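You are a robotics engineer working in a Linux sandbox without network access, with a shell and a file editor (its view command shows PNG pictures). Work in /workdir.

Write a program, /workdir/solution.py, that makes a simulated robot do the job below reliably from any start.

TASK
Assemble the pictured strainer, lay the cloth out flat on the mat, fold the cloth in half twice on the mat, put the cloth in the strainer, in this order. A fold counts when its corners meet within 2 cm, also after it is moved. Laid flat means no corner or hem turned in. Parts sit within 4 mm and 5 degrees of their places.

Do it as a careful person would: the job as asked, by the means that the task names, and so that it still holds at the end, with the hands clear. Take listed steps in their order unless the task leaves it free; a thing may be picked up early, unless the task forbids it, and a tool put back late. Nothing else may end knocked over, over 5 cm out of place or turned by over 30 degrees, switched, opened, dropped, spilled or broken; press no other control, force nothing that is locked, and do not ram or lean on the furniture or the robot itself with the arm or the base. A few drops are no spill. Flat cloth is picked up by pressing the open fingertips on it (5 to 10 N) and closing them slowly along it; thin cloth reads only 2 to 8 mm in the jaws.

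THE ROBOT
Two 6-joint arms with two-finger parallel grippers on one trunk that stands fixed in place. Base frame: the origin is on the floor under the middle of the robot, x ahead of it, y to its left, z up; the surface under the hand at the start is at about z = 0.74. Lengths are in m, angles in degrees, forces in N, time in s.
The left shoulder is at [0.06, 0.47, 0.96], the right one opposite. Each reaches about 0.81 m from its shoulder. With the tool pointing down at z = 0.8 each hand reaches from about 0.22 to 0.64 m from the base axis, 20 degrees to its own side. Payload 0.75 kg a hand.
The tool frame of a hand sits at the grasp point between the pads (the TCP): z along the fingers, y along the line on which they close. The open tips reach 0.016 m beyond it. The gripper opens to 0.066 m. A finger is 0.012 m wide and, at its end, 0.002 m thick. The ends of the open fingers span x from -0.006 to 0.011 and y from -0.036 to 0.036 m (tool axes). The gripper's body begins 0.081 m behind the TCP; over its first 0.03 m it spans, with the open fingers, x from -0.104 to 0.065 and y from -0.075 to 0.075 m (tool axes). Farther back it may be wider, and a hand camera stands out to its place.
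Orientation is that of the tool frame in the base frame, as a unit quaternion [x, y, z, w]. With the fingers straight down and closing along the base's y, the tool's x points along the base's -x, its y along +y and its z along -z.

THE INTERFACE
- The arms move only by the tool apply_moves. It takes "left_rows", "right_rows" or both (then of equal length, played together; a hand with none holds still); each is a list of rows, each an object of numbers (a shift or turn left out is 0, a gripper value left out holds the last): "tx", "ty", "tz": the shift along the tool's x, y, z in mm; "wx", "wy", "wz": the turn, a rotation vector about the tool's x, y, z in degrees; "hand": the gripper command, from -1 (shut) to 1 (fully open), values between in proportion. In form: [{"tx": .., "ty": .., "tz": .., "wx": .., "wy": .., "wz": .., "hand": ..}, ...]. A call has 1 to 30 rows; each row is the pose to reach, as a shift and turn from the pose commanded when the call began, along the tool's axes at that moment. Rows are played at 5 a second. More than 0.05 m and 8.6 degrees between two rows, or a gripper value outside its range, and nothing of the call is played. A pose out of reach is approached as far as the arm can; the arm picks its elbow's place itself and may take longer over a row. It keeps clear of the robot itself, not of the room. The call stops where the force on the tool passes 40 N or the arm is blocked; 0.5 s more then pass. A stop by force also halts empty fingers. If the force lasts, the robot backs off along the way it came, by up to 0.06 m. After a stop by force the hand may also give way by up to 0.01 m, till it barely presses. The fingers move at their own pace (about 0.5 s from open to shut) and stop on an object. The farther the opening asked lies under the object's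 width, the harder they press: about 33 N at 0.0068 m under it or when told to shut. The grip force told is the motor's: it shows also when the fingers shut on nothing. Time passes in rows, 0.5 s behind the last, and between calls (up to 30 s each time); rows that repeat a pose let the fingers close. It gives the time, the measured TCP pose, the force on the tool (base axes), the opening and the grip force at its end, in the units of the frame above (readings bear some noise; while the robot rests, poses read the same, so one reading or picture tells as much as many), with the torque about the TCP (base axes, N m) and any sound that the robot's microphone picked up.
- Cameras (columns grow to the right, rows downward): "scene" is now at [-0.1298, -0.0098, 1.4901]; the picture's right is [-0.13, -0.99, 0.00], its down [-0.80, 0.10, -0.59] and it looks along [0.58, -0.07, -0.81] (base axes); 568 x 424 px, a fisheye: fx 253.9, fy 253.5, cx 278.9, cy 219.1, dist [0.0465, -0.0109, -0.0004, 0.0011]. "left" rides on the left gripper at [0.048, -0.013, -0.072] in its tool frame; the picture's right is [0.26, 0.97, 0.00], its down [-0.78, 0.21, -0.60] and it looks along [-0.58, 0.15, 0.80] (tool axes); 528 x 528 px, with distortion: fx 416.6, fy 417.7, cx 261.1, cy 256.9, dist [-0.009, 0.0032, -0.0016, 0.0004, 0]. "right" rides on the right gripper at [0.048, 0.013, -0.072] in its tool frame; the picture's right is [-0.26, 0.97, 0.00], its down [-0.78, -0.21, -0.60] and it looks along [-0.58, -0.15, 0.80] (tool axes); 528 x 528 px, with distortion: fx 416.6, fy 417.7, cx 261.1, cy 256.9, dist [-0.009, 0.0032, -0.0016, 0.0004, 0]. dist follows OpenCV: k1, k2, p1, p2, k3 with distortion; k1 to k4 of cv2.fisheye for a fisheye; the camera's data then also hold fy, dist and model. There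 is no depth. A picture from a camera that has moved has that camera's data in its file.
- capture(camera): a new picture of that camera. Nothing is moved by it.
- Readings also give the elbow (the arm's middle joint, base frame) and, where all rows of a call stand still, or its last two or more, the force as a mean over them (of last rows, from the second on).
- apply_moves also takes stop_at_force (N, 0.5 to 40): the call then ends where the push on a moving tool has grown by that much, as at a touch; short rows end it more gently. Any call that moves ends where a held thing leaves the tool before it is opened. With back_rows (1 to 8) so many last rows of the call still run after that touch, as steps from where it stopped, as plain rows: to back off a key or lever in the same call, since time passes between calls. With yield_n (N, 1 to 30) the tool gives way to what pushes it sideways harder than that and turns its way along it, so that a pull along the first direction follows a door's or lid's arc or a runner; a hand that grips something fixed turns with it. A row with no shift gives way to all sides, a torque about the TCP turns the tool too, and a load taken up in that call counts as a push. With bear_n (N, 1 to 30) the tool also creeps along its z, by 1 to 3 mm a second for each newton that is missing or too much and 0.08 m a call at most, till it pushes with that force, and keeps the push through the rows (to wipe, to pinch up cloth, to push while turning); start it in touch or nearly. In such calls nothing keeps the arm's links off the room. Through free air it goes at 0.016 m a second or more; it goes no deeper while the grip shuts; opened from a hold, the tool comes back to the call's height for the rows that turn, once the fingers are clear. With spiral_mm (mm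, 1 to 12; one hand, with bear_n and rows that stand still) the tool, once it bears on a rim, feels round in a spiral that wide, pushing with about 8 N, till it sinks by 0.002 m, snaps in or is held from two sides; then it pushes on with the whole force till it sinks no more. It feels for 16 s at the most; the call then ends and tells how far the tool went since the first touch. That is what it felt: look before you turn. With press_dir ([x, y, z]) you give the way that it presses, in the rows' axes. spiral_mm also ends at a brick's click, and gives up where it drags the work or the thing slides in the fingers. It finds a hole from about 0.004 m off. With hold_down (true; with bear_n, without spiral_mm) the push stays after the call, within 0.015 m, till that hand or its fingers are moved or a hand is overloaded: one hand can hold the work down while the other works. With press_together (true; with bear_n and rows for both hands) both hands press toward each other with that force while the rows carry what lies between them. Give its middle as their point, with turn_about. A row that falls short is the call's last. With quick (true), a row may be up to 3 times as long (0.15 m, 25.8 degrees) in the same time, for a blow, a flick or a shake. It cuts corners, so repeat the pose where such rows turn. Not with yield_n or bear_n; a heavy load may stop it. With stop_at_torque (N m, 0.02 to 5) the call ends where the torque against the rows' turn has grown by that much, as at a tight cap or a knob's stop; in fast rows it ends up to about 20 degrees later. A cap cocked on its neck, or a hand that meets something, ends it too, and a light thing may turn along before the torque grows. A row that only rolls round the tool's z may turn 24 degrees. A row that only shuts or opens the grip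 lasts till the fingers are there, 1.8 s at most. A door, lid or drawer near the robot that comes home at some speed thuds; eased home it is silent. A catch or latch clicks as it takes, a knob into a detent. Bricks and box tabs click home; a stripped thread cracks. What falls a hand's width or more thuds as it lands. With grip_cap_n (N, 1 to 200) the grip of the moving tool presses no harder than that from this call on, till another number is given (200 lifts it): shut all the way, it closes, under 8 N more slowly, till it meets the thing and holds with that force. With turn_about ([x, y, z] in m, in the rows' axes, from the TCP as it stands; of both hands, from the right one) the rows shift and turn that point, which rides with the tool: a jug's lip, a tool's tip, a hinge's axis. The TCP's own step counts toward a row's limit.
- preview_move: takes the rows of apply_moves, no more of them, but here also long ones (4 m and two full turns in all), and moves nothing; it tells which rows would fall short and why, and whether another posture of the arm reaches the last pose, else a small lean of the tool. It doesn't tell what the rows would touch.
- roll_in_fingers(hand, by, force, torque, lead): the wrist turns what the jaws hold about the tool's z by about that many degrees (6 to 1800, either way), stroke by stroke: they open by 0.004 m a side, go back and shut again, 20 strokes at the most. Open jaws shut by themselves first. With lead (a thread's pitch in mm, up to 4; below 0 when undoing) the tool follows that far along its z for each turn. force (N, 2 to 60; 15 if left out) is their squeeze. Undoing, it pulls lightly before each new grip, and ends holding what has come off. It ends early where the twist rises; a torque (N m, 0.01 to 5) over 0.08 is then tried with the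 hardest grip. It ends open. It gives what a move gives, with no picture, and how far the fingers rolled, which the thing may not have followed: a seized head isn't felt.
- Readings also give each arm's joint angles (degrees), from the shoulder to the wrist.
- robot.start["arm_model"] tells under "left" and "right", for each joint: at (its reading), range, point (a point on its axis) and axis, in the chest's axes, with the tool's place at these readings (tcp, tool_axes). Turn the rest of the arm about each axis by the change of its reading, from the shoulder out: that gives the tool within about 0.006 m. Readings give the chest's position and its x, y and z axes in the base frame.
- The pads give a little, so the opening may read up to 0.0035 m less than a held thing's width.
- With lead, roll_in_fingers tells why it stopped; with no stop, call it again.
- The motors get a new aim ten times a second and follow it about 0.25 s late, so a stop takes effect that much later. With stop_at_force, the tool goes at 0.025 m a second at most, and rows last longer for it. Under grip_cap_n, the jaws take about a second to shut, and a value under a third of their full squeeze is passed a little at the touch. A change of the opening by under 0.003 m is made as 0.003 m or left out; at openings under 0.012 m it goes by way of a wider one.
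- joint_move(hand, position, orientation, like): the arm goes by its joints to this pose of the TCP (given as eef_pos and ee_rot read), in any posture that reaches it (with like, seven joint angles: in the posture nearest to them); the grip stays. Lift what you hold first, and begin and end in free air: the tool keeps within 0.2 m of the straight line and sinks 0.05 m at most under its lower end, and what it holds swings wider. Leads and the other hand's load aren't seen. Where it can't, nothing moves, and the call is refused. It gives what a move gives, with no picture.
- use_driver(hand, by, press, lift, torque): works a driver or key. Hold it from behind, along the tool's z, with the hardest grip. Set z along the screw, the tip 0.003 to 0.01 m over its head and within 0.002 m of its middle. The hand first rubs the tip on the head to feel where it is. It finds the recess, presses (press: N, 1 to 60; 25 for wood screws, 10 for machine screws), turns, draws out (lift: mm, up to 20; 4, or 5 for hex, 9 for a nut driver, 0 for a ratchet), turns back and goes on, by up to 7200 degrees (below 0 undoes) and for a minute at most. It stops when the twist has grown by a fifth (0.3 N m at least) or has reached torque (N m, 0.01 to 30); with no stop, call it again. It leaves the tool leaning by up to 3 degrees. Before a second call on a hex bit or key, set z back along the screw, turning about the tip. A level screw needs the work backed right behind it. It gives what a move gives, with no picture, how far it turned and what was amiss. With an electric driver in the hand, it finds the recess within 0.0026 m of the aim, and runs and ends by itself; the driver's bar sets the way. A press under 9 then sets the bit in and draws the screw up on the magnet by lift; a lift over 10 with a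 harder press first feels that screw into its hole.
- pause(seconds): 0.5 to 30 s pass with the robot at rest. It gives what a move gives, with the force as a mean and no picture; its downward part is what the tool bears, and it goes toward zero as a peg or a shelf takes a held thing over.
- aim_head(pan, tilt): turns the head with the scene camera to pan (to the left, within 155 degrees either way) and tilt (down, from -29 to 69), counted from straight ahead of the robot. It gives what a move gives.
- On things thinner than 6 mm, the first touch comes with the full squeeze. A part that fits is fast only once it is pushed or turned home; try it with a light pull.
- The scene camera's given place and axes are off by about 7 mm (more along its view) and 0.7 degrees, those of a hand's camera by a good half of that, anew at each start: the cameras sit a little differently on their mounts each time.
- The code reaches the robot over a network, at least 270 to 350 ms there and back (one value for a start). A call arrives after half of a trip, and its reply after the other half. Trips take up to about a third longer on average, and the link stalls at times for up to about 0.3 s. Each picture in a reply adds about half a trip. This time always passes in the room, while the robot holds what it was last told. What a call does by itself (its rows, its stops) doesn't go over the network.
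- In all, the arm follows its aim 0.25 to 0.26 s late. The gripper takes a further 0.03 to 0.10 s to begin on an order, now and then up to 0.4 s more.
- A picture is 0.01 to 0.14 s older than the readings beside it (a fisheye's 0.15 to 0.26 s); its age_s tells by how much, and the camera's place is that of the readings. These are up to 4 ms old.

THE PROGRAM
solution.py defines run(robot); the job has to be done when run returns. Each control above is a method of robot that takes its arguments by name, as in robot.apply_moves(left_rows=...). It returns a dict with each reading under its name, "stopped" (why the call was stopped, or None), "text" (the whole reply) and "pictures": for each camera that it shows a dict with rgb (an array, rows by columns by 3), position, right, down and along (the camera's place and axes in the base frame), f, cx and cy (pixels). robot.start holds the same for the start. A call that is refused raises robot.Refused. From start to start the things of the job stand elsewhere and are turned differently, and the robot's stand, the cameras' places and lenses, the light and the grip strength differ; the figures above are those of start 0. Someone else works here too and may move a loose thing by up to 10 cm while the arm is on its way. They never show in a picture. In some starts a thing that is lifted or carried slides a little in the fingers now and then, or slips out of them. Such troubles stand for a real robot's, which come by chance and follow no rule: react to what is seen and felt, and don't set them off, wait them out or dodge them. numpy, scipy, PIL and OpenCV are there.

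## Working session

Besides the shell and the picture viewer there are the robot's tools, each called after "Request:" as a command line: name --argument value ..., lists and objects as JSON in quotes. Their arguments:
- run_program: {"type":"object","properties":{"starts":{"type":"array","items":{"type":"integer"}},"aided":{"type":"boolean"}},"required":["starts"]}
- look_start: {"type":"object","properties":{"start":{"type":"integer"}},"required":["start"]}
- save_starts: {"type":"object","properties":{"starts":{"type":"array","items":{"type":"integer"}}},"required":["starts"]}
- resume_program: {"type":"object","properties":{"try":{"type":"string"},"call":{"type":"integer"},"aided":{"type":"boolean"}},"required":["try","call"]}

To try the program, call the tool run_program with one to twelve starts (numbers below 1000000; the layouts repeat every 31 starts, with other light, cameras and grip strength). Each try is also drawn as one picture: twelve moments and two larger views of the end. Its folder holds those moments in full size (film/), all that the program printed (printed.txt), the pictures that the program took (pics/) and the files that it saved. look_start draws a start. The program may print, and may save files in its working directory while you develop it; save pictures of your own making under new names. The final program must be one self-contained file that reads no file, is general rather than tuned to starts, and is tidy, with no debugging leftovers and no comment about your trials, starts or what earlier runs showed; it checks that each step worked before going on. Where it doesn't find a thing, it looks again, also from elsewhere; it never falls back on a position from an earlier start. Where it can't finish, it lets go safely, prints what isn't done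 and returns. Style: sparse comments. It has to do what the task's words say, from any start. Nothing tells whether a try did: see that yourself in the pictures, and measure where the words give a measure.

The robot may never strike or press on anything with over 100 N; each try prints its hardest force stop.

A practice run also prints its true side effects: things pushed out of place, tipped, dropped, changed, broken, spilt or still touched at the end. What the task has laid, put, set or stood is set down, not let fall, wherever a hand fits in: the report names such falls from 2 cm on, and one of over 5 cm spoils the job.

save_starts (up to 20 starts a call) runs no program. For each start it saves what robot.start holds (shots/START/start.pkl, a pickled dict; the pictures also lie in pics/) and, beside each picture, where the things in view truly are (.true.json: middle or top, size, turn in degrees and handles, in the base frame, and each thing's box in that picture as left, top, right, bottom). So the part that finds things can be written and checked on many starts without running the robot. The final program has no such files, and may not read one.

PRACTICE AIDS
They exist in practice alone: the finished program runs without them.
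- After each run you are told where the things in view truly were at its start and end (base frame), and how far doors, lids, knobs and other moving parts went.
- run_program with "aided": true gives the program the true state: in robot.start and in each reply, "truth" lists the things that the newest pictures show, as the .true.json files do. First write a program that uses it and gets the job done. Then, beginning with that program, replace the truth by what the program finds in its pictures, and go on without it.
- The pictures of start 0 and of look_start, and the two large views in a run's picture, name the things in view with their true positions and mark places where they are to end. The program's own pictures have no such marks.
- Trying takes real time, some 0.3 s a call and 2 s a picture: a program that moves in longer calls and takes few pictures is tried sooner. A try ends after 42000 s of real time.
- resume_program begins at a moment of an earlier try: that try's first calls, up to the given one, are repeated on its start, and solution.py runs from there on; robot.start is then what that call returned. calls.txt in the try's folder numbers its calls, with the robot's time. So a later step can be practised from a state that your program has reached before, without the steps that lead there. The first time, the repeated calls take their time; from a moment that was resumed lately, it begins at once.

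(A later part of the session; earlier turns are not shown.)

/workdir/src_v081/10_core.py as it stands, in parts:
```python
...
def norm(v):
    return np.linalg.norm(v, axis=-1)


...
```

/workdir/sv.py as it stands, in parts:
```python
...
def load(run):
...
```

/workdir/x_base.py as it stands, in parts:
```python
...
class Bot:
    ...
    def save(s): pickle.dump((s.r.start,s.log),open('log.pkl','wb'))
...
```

View /tmp/a.png

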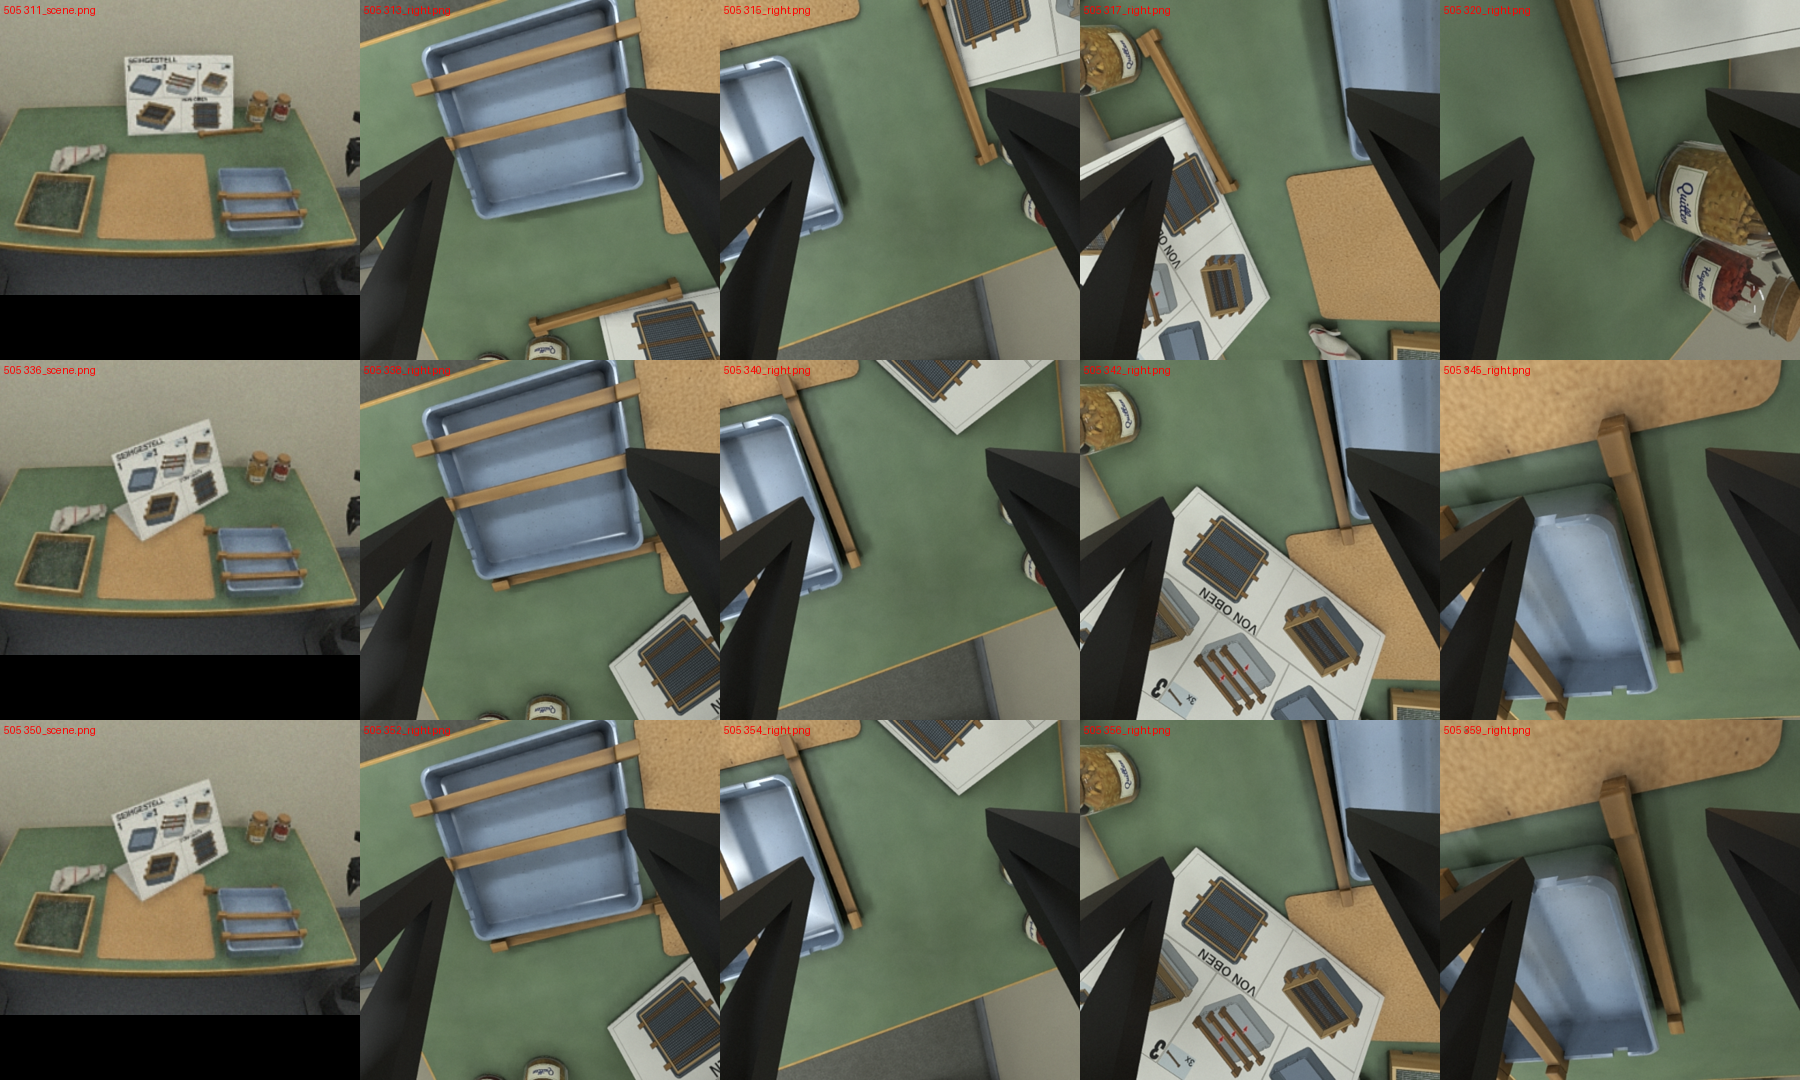

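View /tmp/b.png

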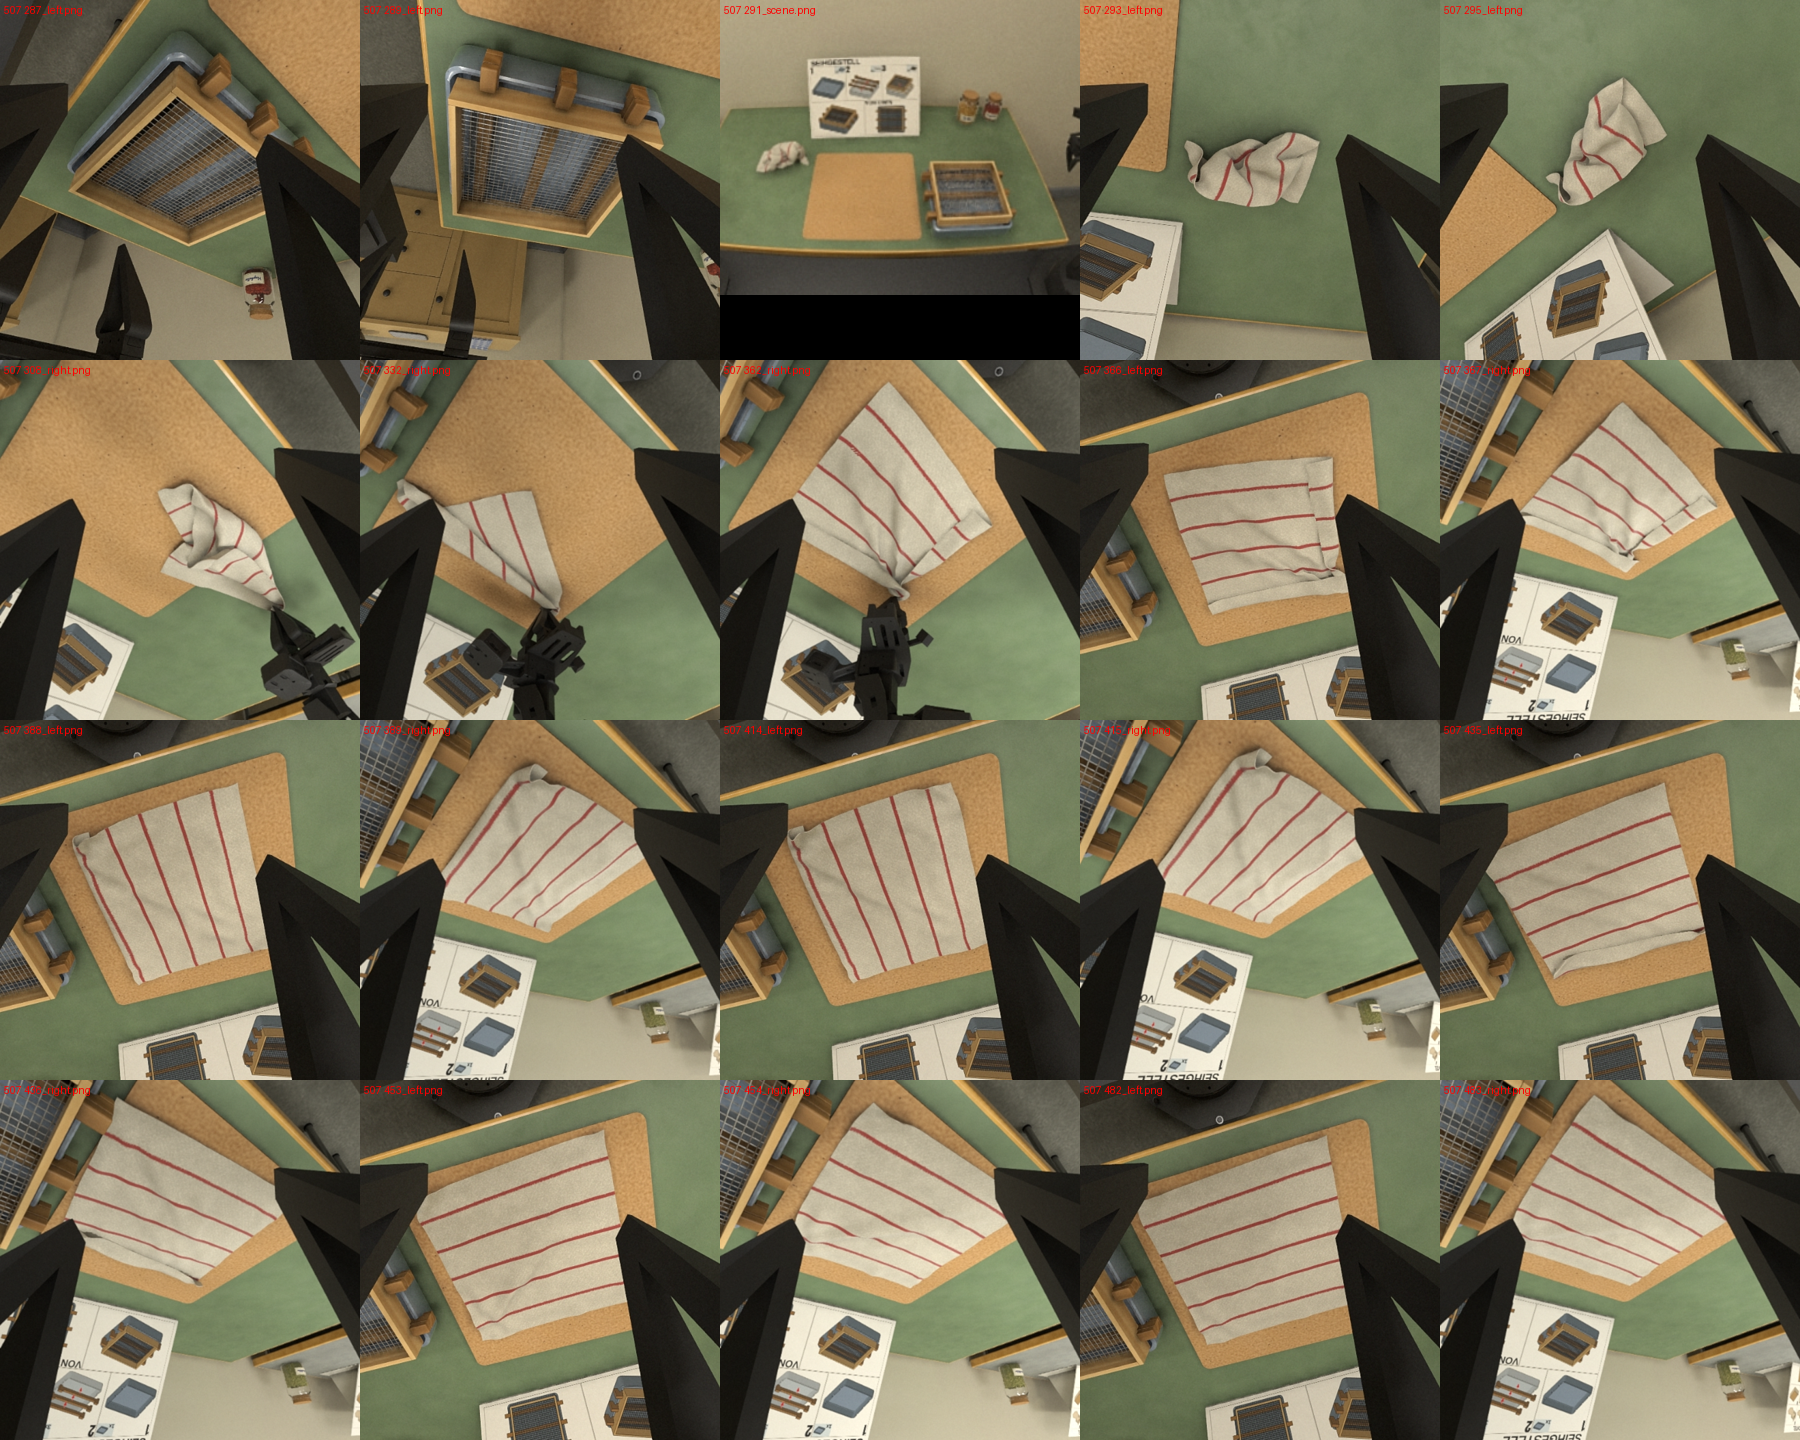

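View /tmp/c.png

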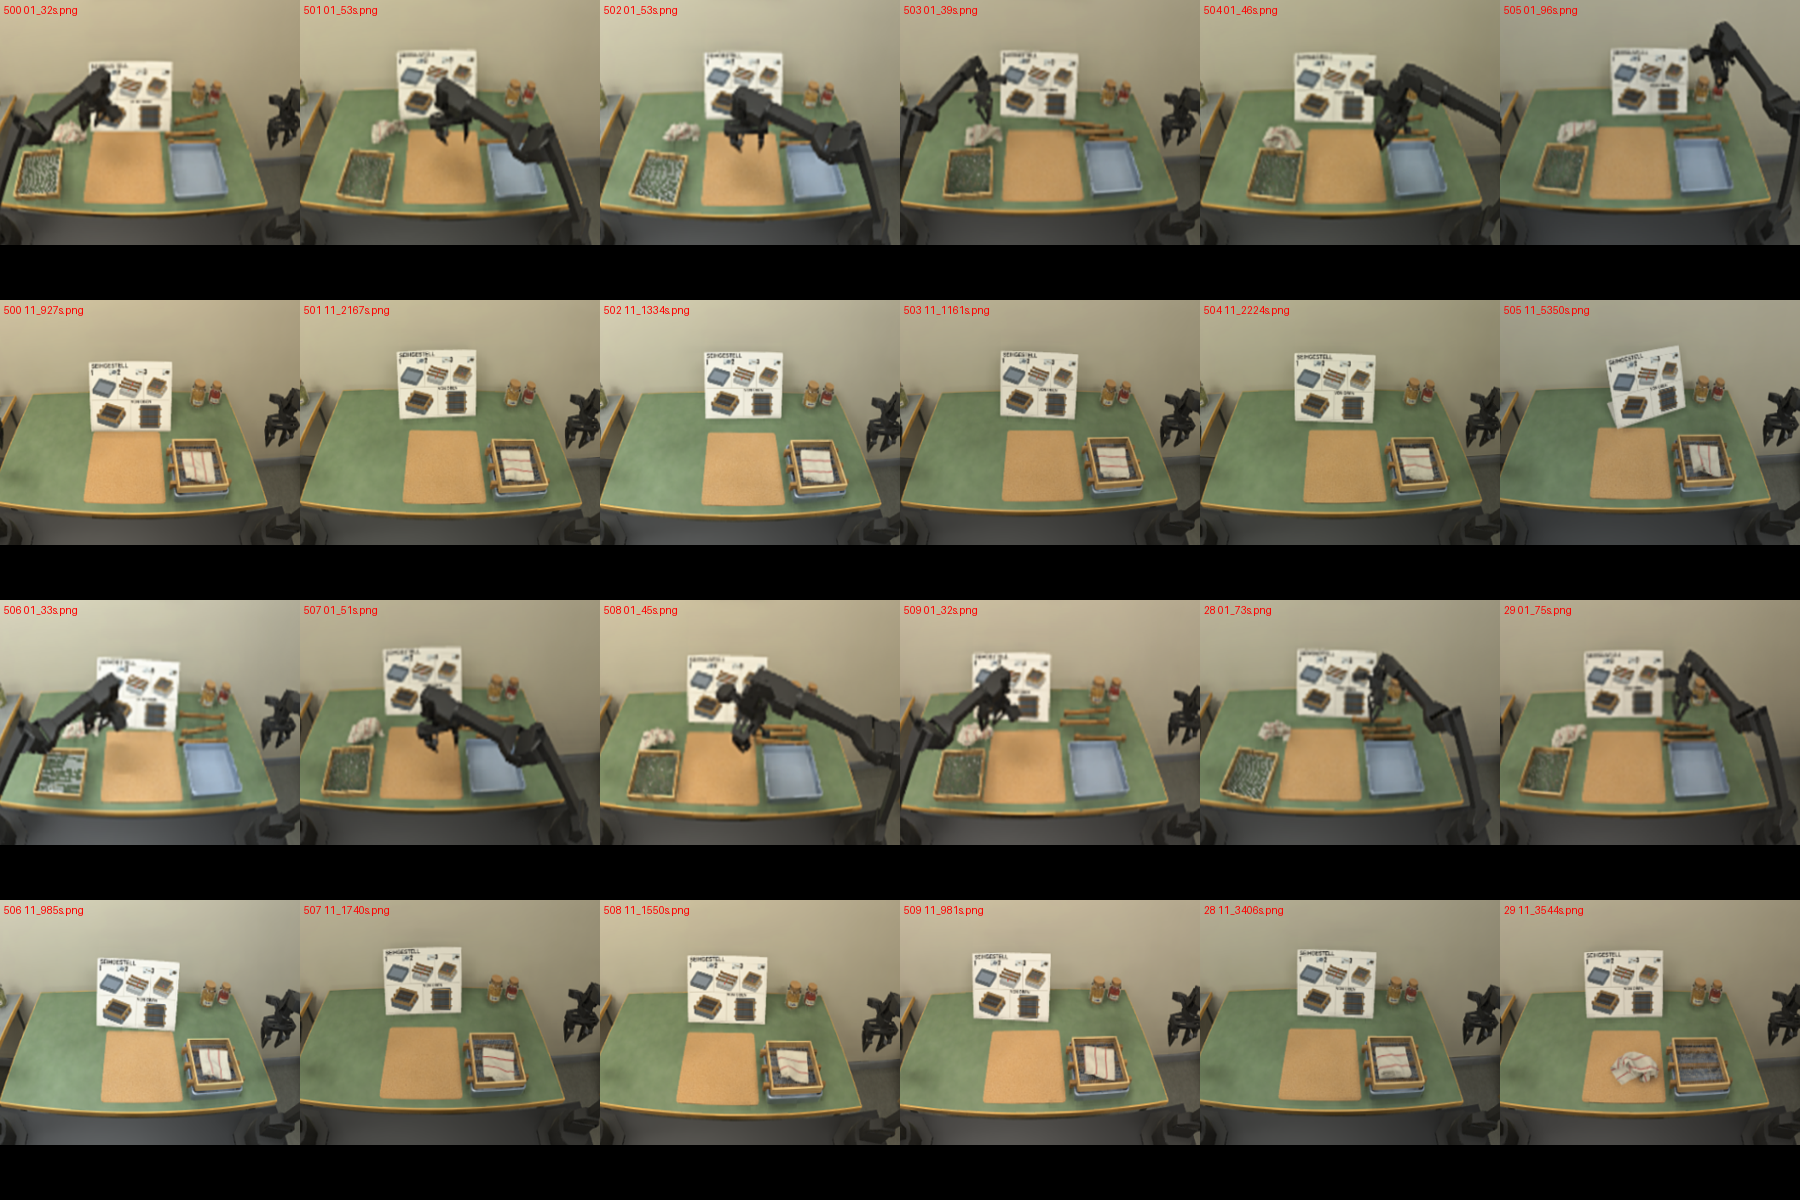

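```bash
cd /workdir && python3 - <<'E'
import glob,re,json,cv2,numpy as np
from PIL import Image, ImageDraw
key=lambda f:int(re.findall(r'(\d+)_\w+\.png',f)[0])
sc=sorted(glob.glob('runs/081_start505/pics/*scene.png'),key=key); print([key(f) for f in sc])
j=json.load(open(sc[-1][:-4]+'.json')); print({k:j[k] for k in j if k!='rgb'})
fs=[sorted(glob.glob('runs/081_start505/film/*.png'))[k] for k in (1,-1)]
W=Image.new('RGB',(1760,800+528))
for i,f in enumerate(fs):
    im=Image.open(f).convert('RGB'); print(im.size)
    W.paste(im.crop((240,130,350,230)).resize((880,800),Image.BICUBIC),(i*880,0))
good=[f for f in sorted(glob.glob('runs/081_start508/pics/*.png'),key=key)]
k=[i for i,f in enumerate(good) if 'scene' in f][-1]
for i,f in enumerate(['runs/081_start507/pics/289_left.png',good[k-1]]):
    W.paste(Image.open(f).convert('RGB').crop((90,40,490,280)).resize((880,528),Image.BICUBIC),(i*880,800))
W.save('/tmp/card.png')
E
```

```text
[0, 6, 54, 120, 147, 241, 263, 287, 311, 336, 350, 364, 471, 2242]
{'position': [-0.12, 0.0, 1.5032], 'right': [0.0001, -1.0, 0.0], 'down': [-0.7075, -0.0001, -0.7068], 'along': [0.7068, 0.0001, -0.7075], 'f': 253.9, 'cx': 278.9, 'cy': 219.1, 'fy': 253.5, 'dist': [0.0465, -0.0109, -0.0004, 0.0011], 'model': 'fisheye', 'age_s': 0.217}
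(640, 400)
(640, 400)
```

View /tmp/card.png

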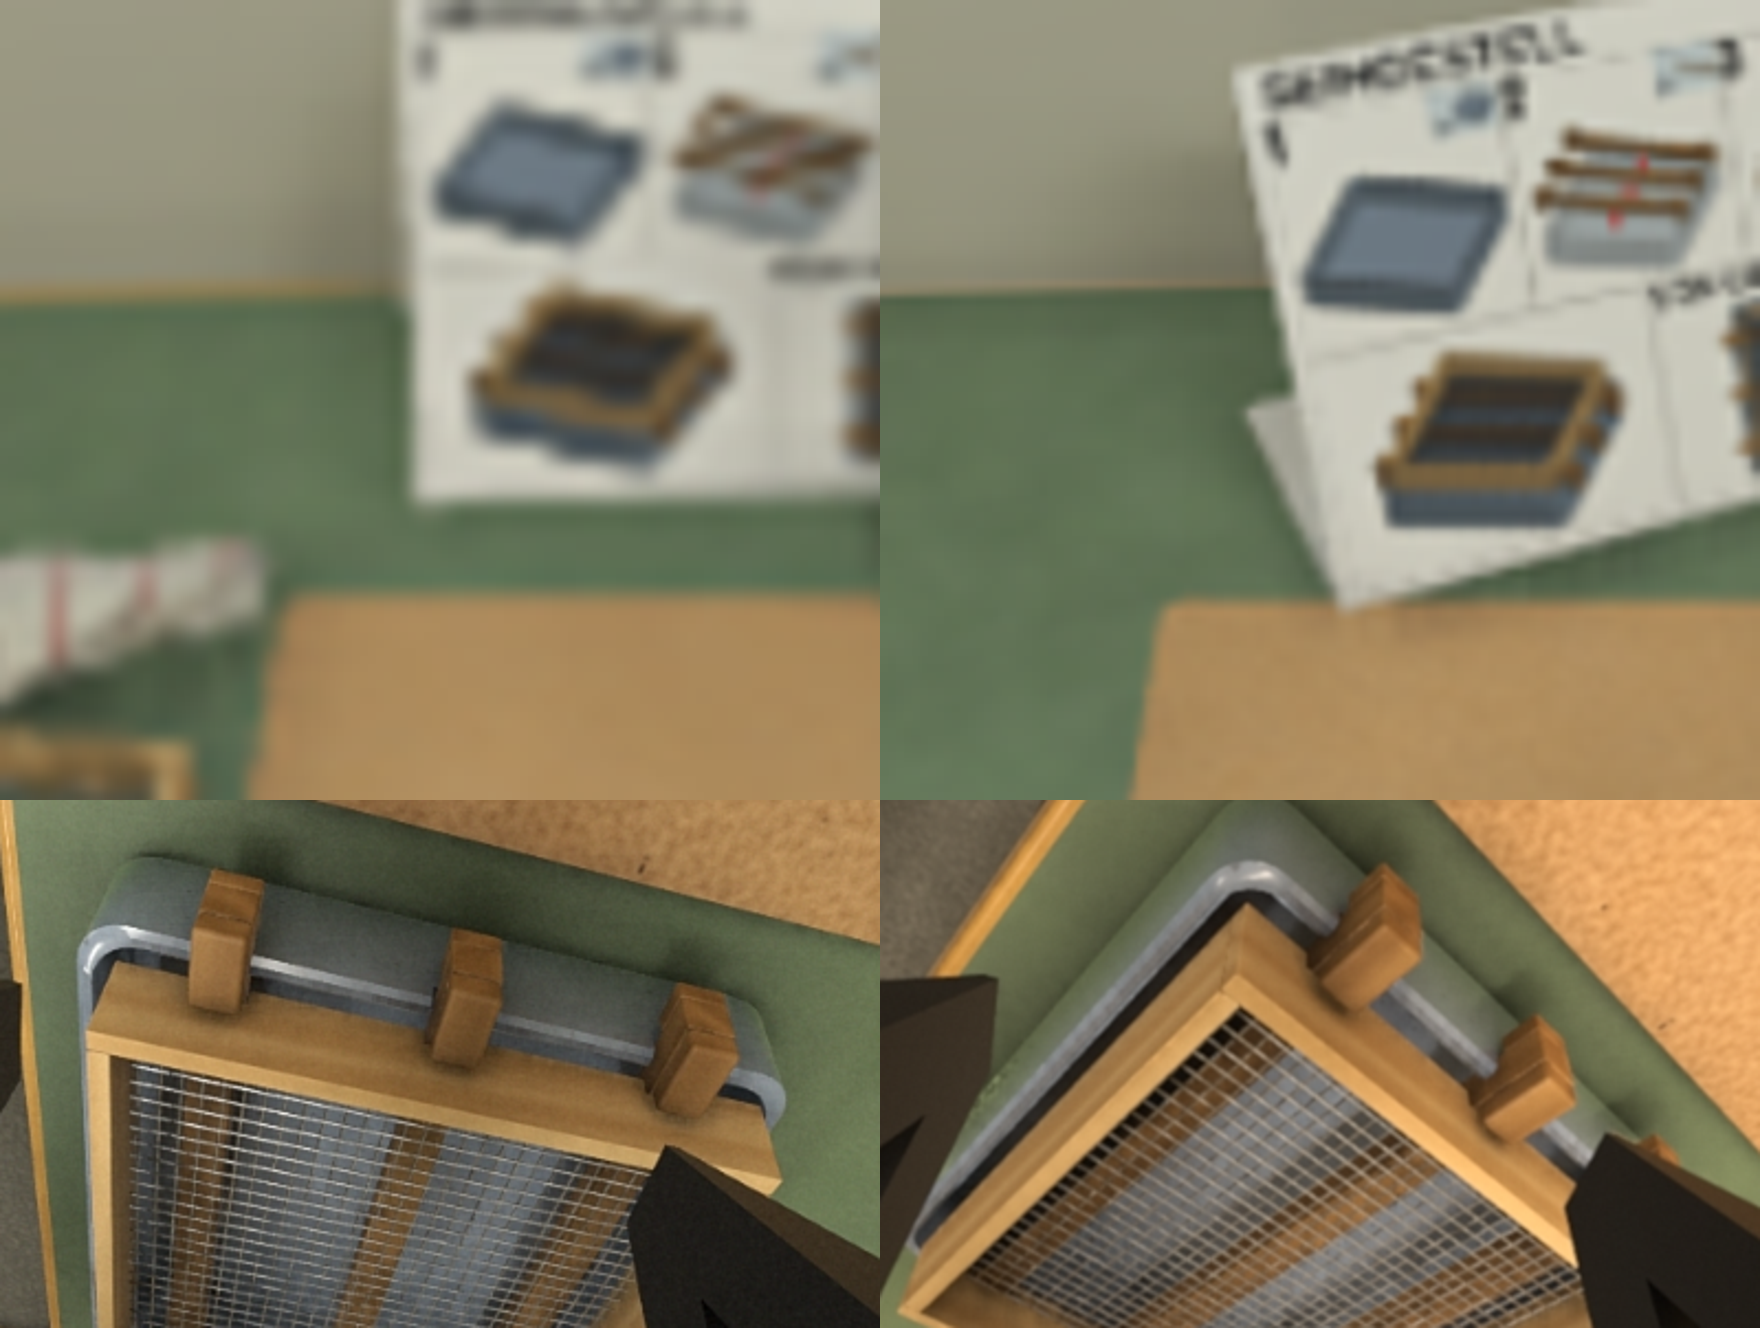

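```bash
cd /workdir && python3 - <<'E'
import glob,json,cv2,numpy as np
j=json.load(open('runs/081_start505/pics/2242_scene.json'))
K=np.array([[j['f'],0,j['cx']],[0,j['fy'],j['cy']],[0,0,1]])
def ground(px):
    n=cv2.fisheye.undistortPoints(np.array(px,float).reshape(-1,1,2),K,np.array(j['dist']))[:,0]
    d=np.outer(n[:,0],j['right'])+np.outer(n[:,1],j['down'])+j['along']
    return (j['position']+d*((0.74-j['position'][2])/d[:,2])[:,None])[:,:2]
end=cv2.imread(sorted(glob.glob('runs/081_start505/film/*.png'))[-1])
end=cv2.resize(end[:,52:588],(568,424),interpolation=cv2.INTER_CUBIC)
ims=[cv2.imread(glob.glob('runs/081_start505/pics/*054_scene.png')[0]),cv2.imread('runs/081_start505/pics/336_scene.png'),cv2.imread('runs/081_start505/pics/2242_scene.png'),end]
out=[];ref=None
for name,im in zip(['start','after rail','late','end'],ims):
    c=cv2.resize(im[110:230,230:370],None,fx=6,fy=6,interpolation=cv2.INTER_CUBIC)
    m=((c.min(2)>140)&(c.max(2).astype(int)-c.min(2)<35)).astype('uint8')
    m=cv2.morphologyEx(m,cv2.MORPH_OPEN,np.ones((5,5)))
    n,l,st,_=cv2.connectedComponentsWithStats(m); ys,xs=np.nonzero(l==1+st[1:,4].argmax())
    P=np.c_[xs,ys]; a=P[np.argmax(ys-0.5*xs)]; b=P[np.argmax(ys+xs*1.0)]
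    for p in (a,b): cv2.circle(c,tuple(int(v) for v in p),6,(0,0,255),2)
    g=ground([(np.array(p)+0.5)/6-0.5+[230,110] for p in (a,b)])
    e=g[1]-g[0]; ang=np.degrees(np.arctan2(e[1],e[0])); nrm=np.array([-e[1],e[0]])/np.linalg.norm(e)
    mid=g.mean(0)+nrm*0.05
    if ref is None: ref=(ang,mid,g)
    print(name,g.round(3).tolist(),'len',np.linalg.norm(e).round(3),'turn',round(ang-ref[0],1),'middle shift',np.linalg.norm(mid-ref[1]).round(3),'ends',np.linalg.norm(g-ref[2],axis=1).round(3))
    out.append(c)
cv2.imwrite('/tmp/card2.png',np.vstack([np.hstack(out[:2]),np.hstack(out[2:])]))
E
```

```text
start [[0.742, 0.108], [0.764, -0.313]] len 0.422 turn 0.0 middle shift 0.0 ends [0. 0.]
after rail [[0.583, 0.102], [0.783, -0.283]] len 0.434 turn 24.5 middle shift 0.082 ends [0.16  0.035]
late [[0.653, 0.081], [0.807, -0.314]] len 0.424 turn 18.4 middle shift 0.027 ends [0.094 0.043]
end [[0.652, 0.081], [0.807, -0.313]] len 0.424 turn 18.5 middle shift 0.027 ends [0.095 0.043]
```

View /tmp/card2.png

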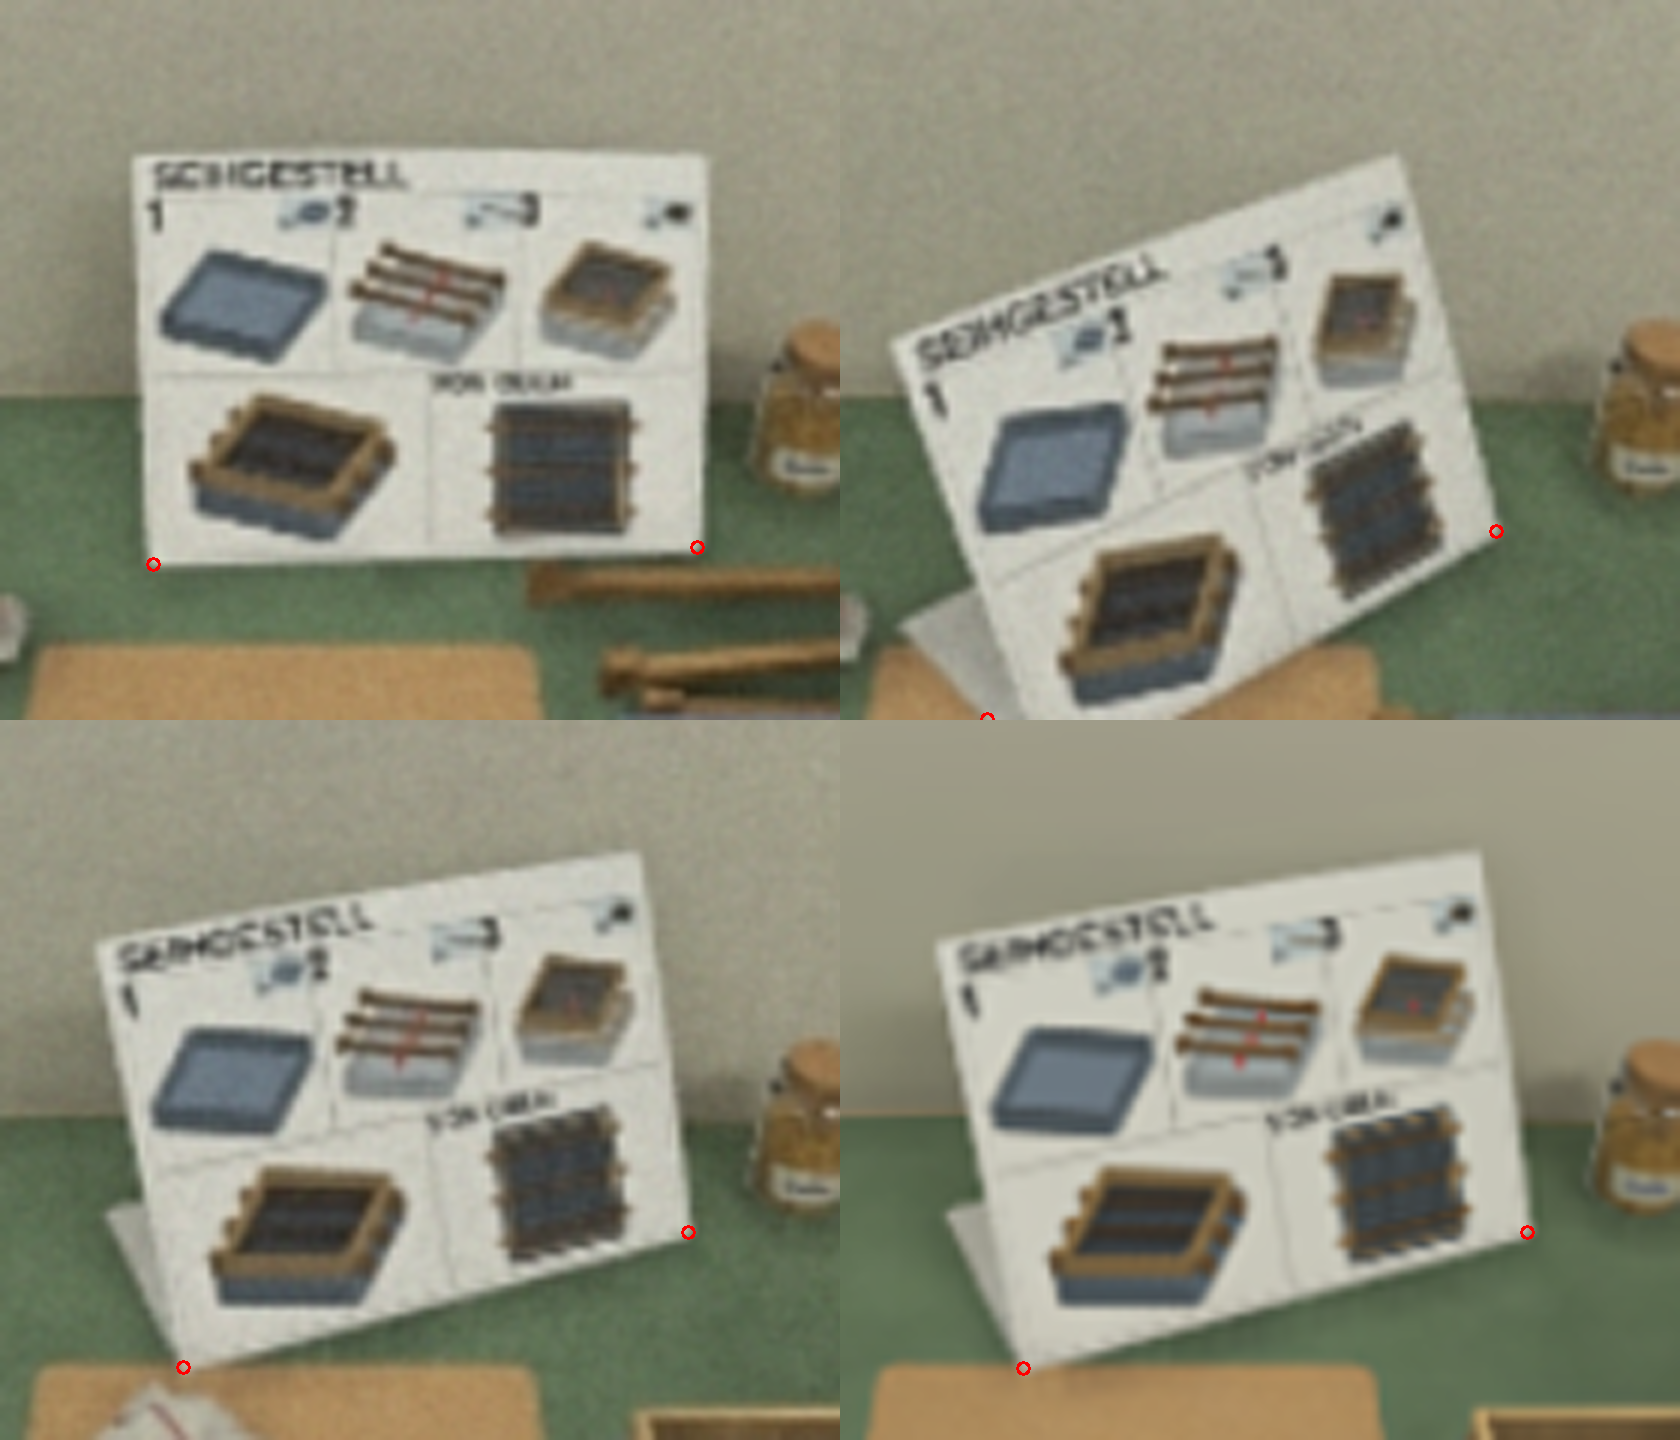

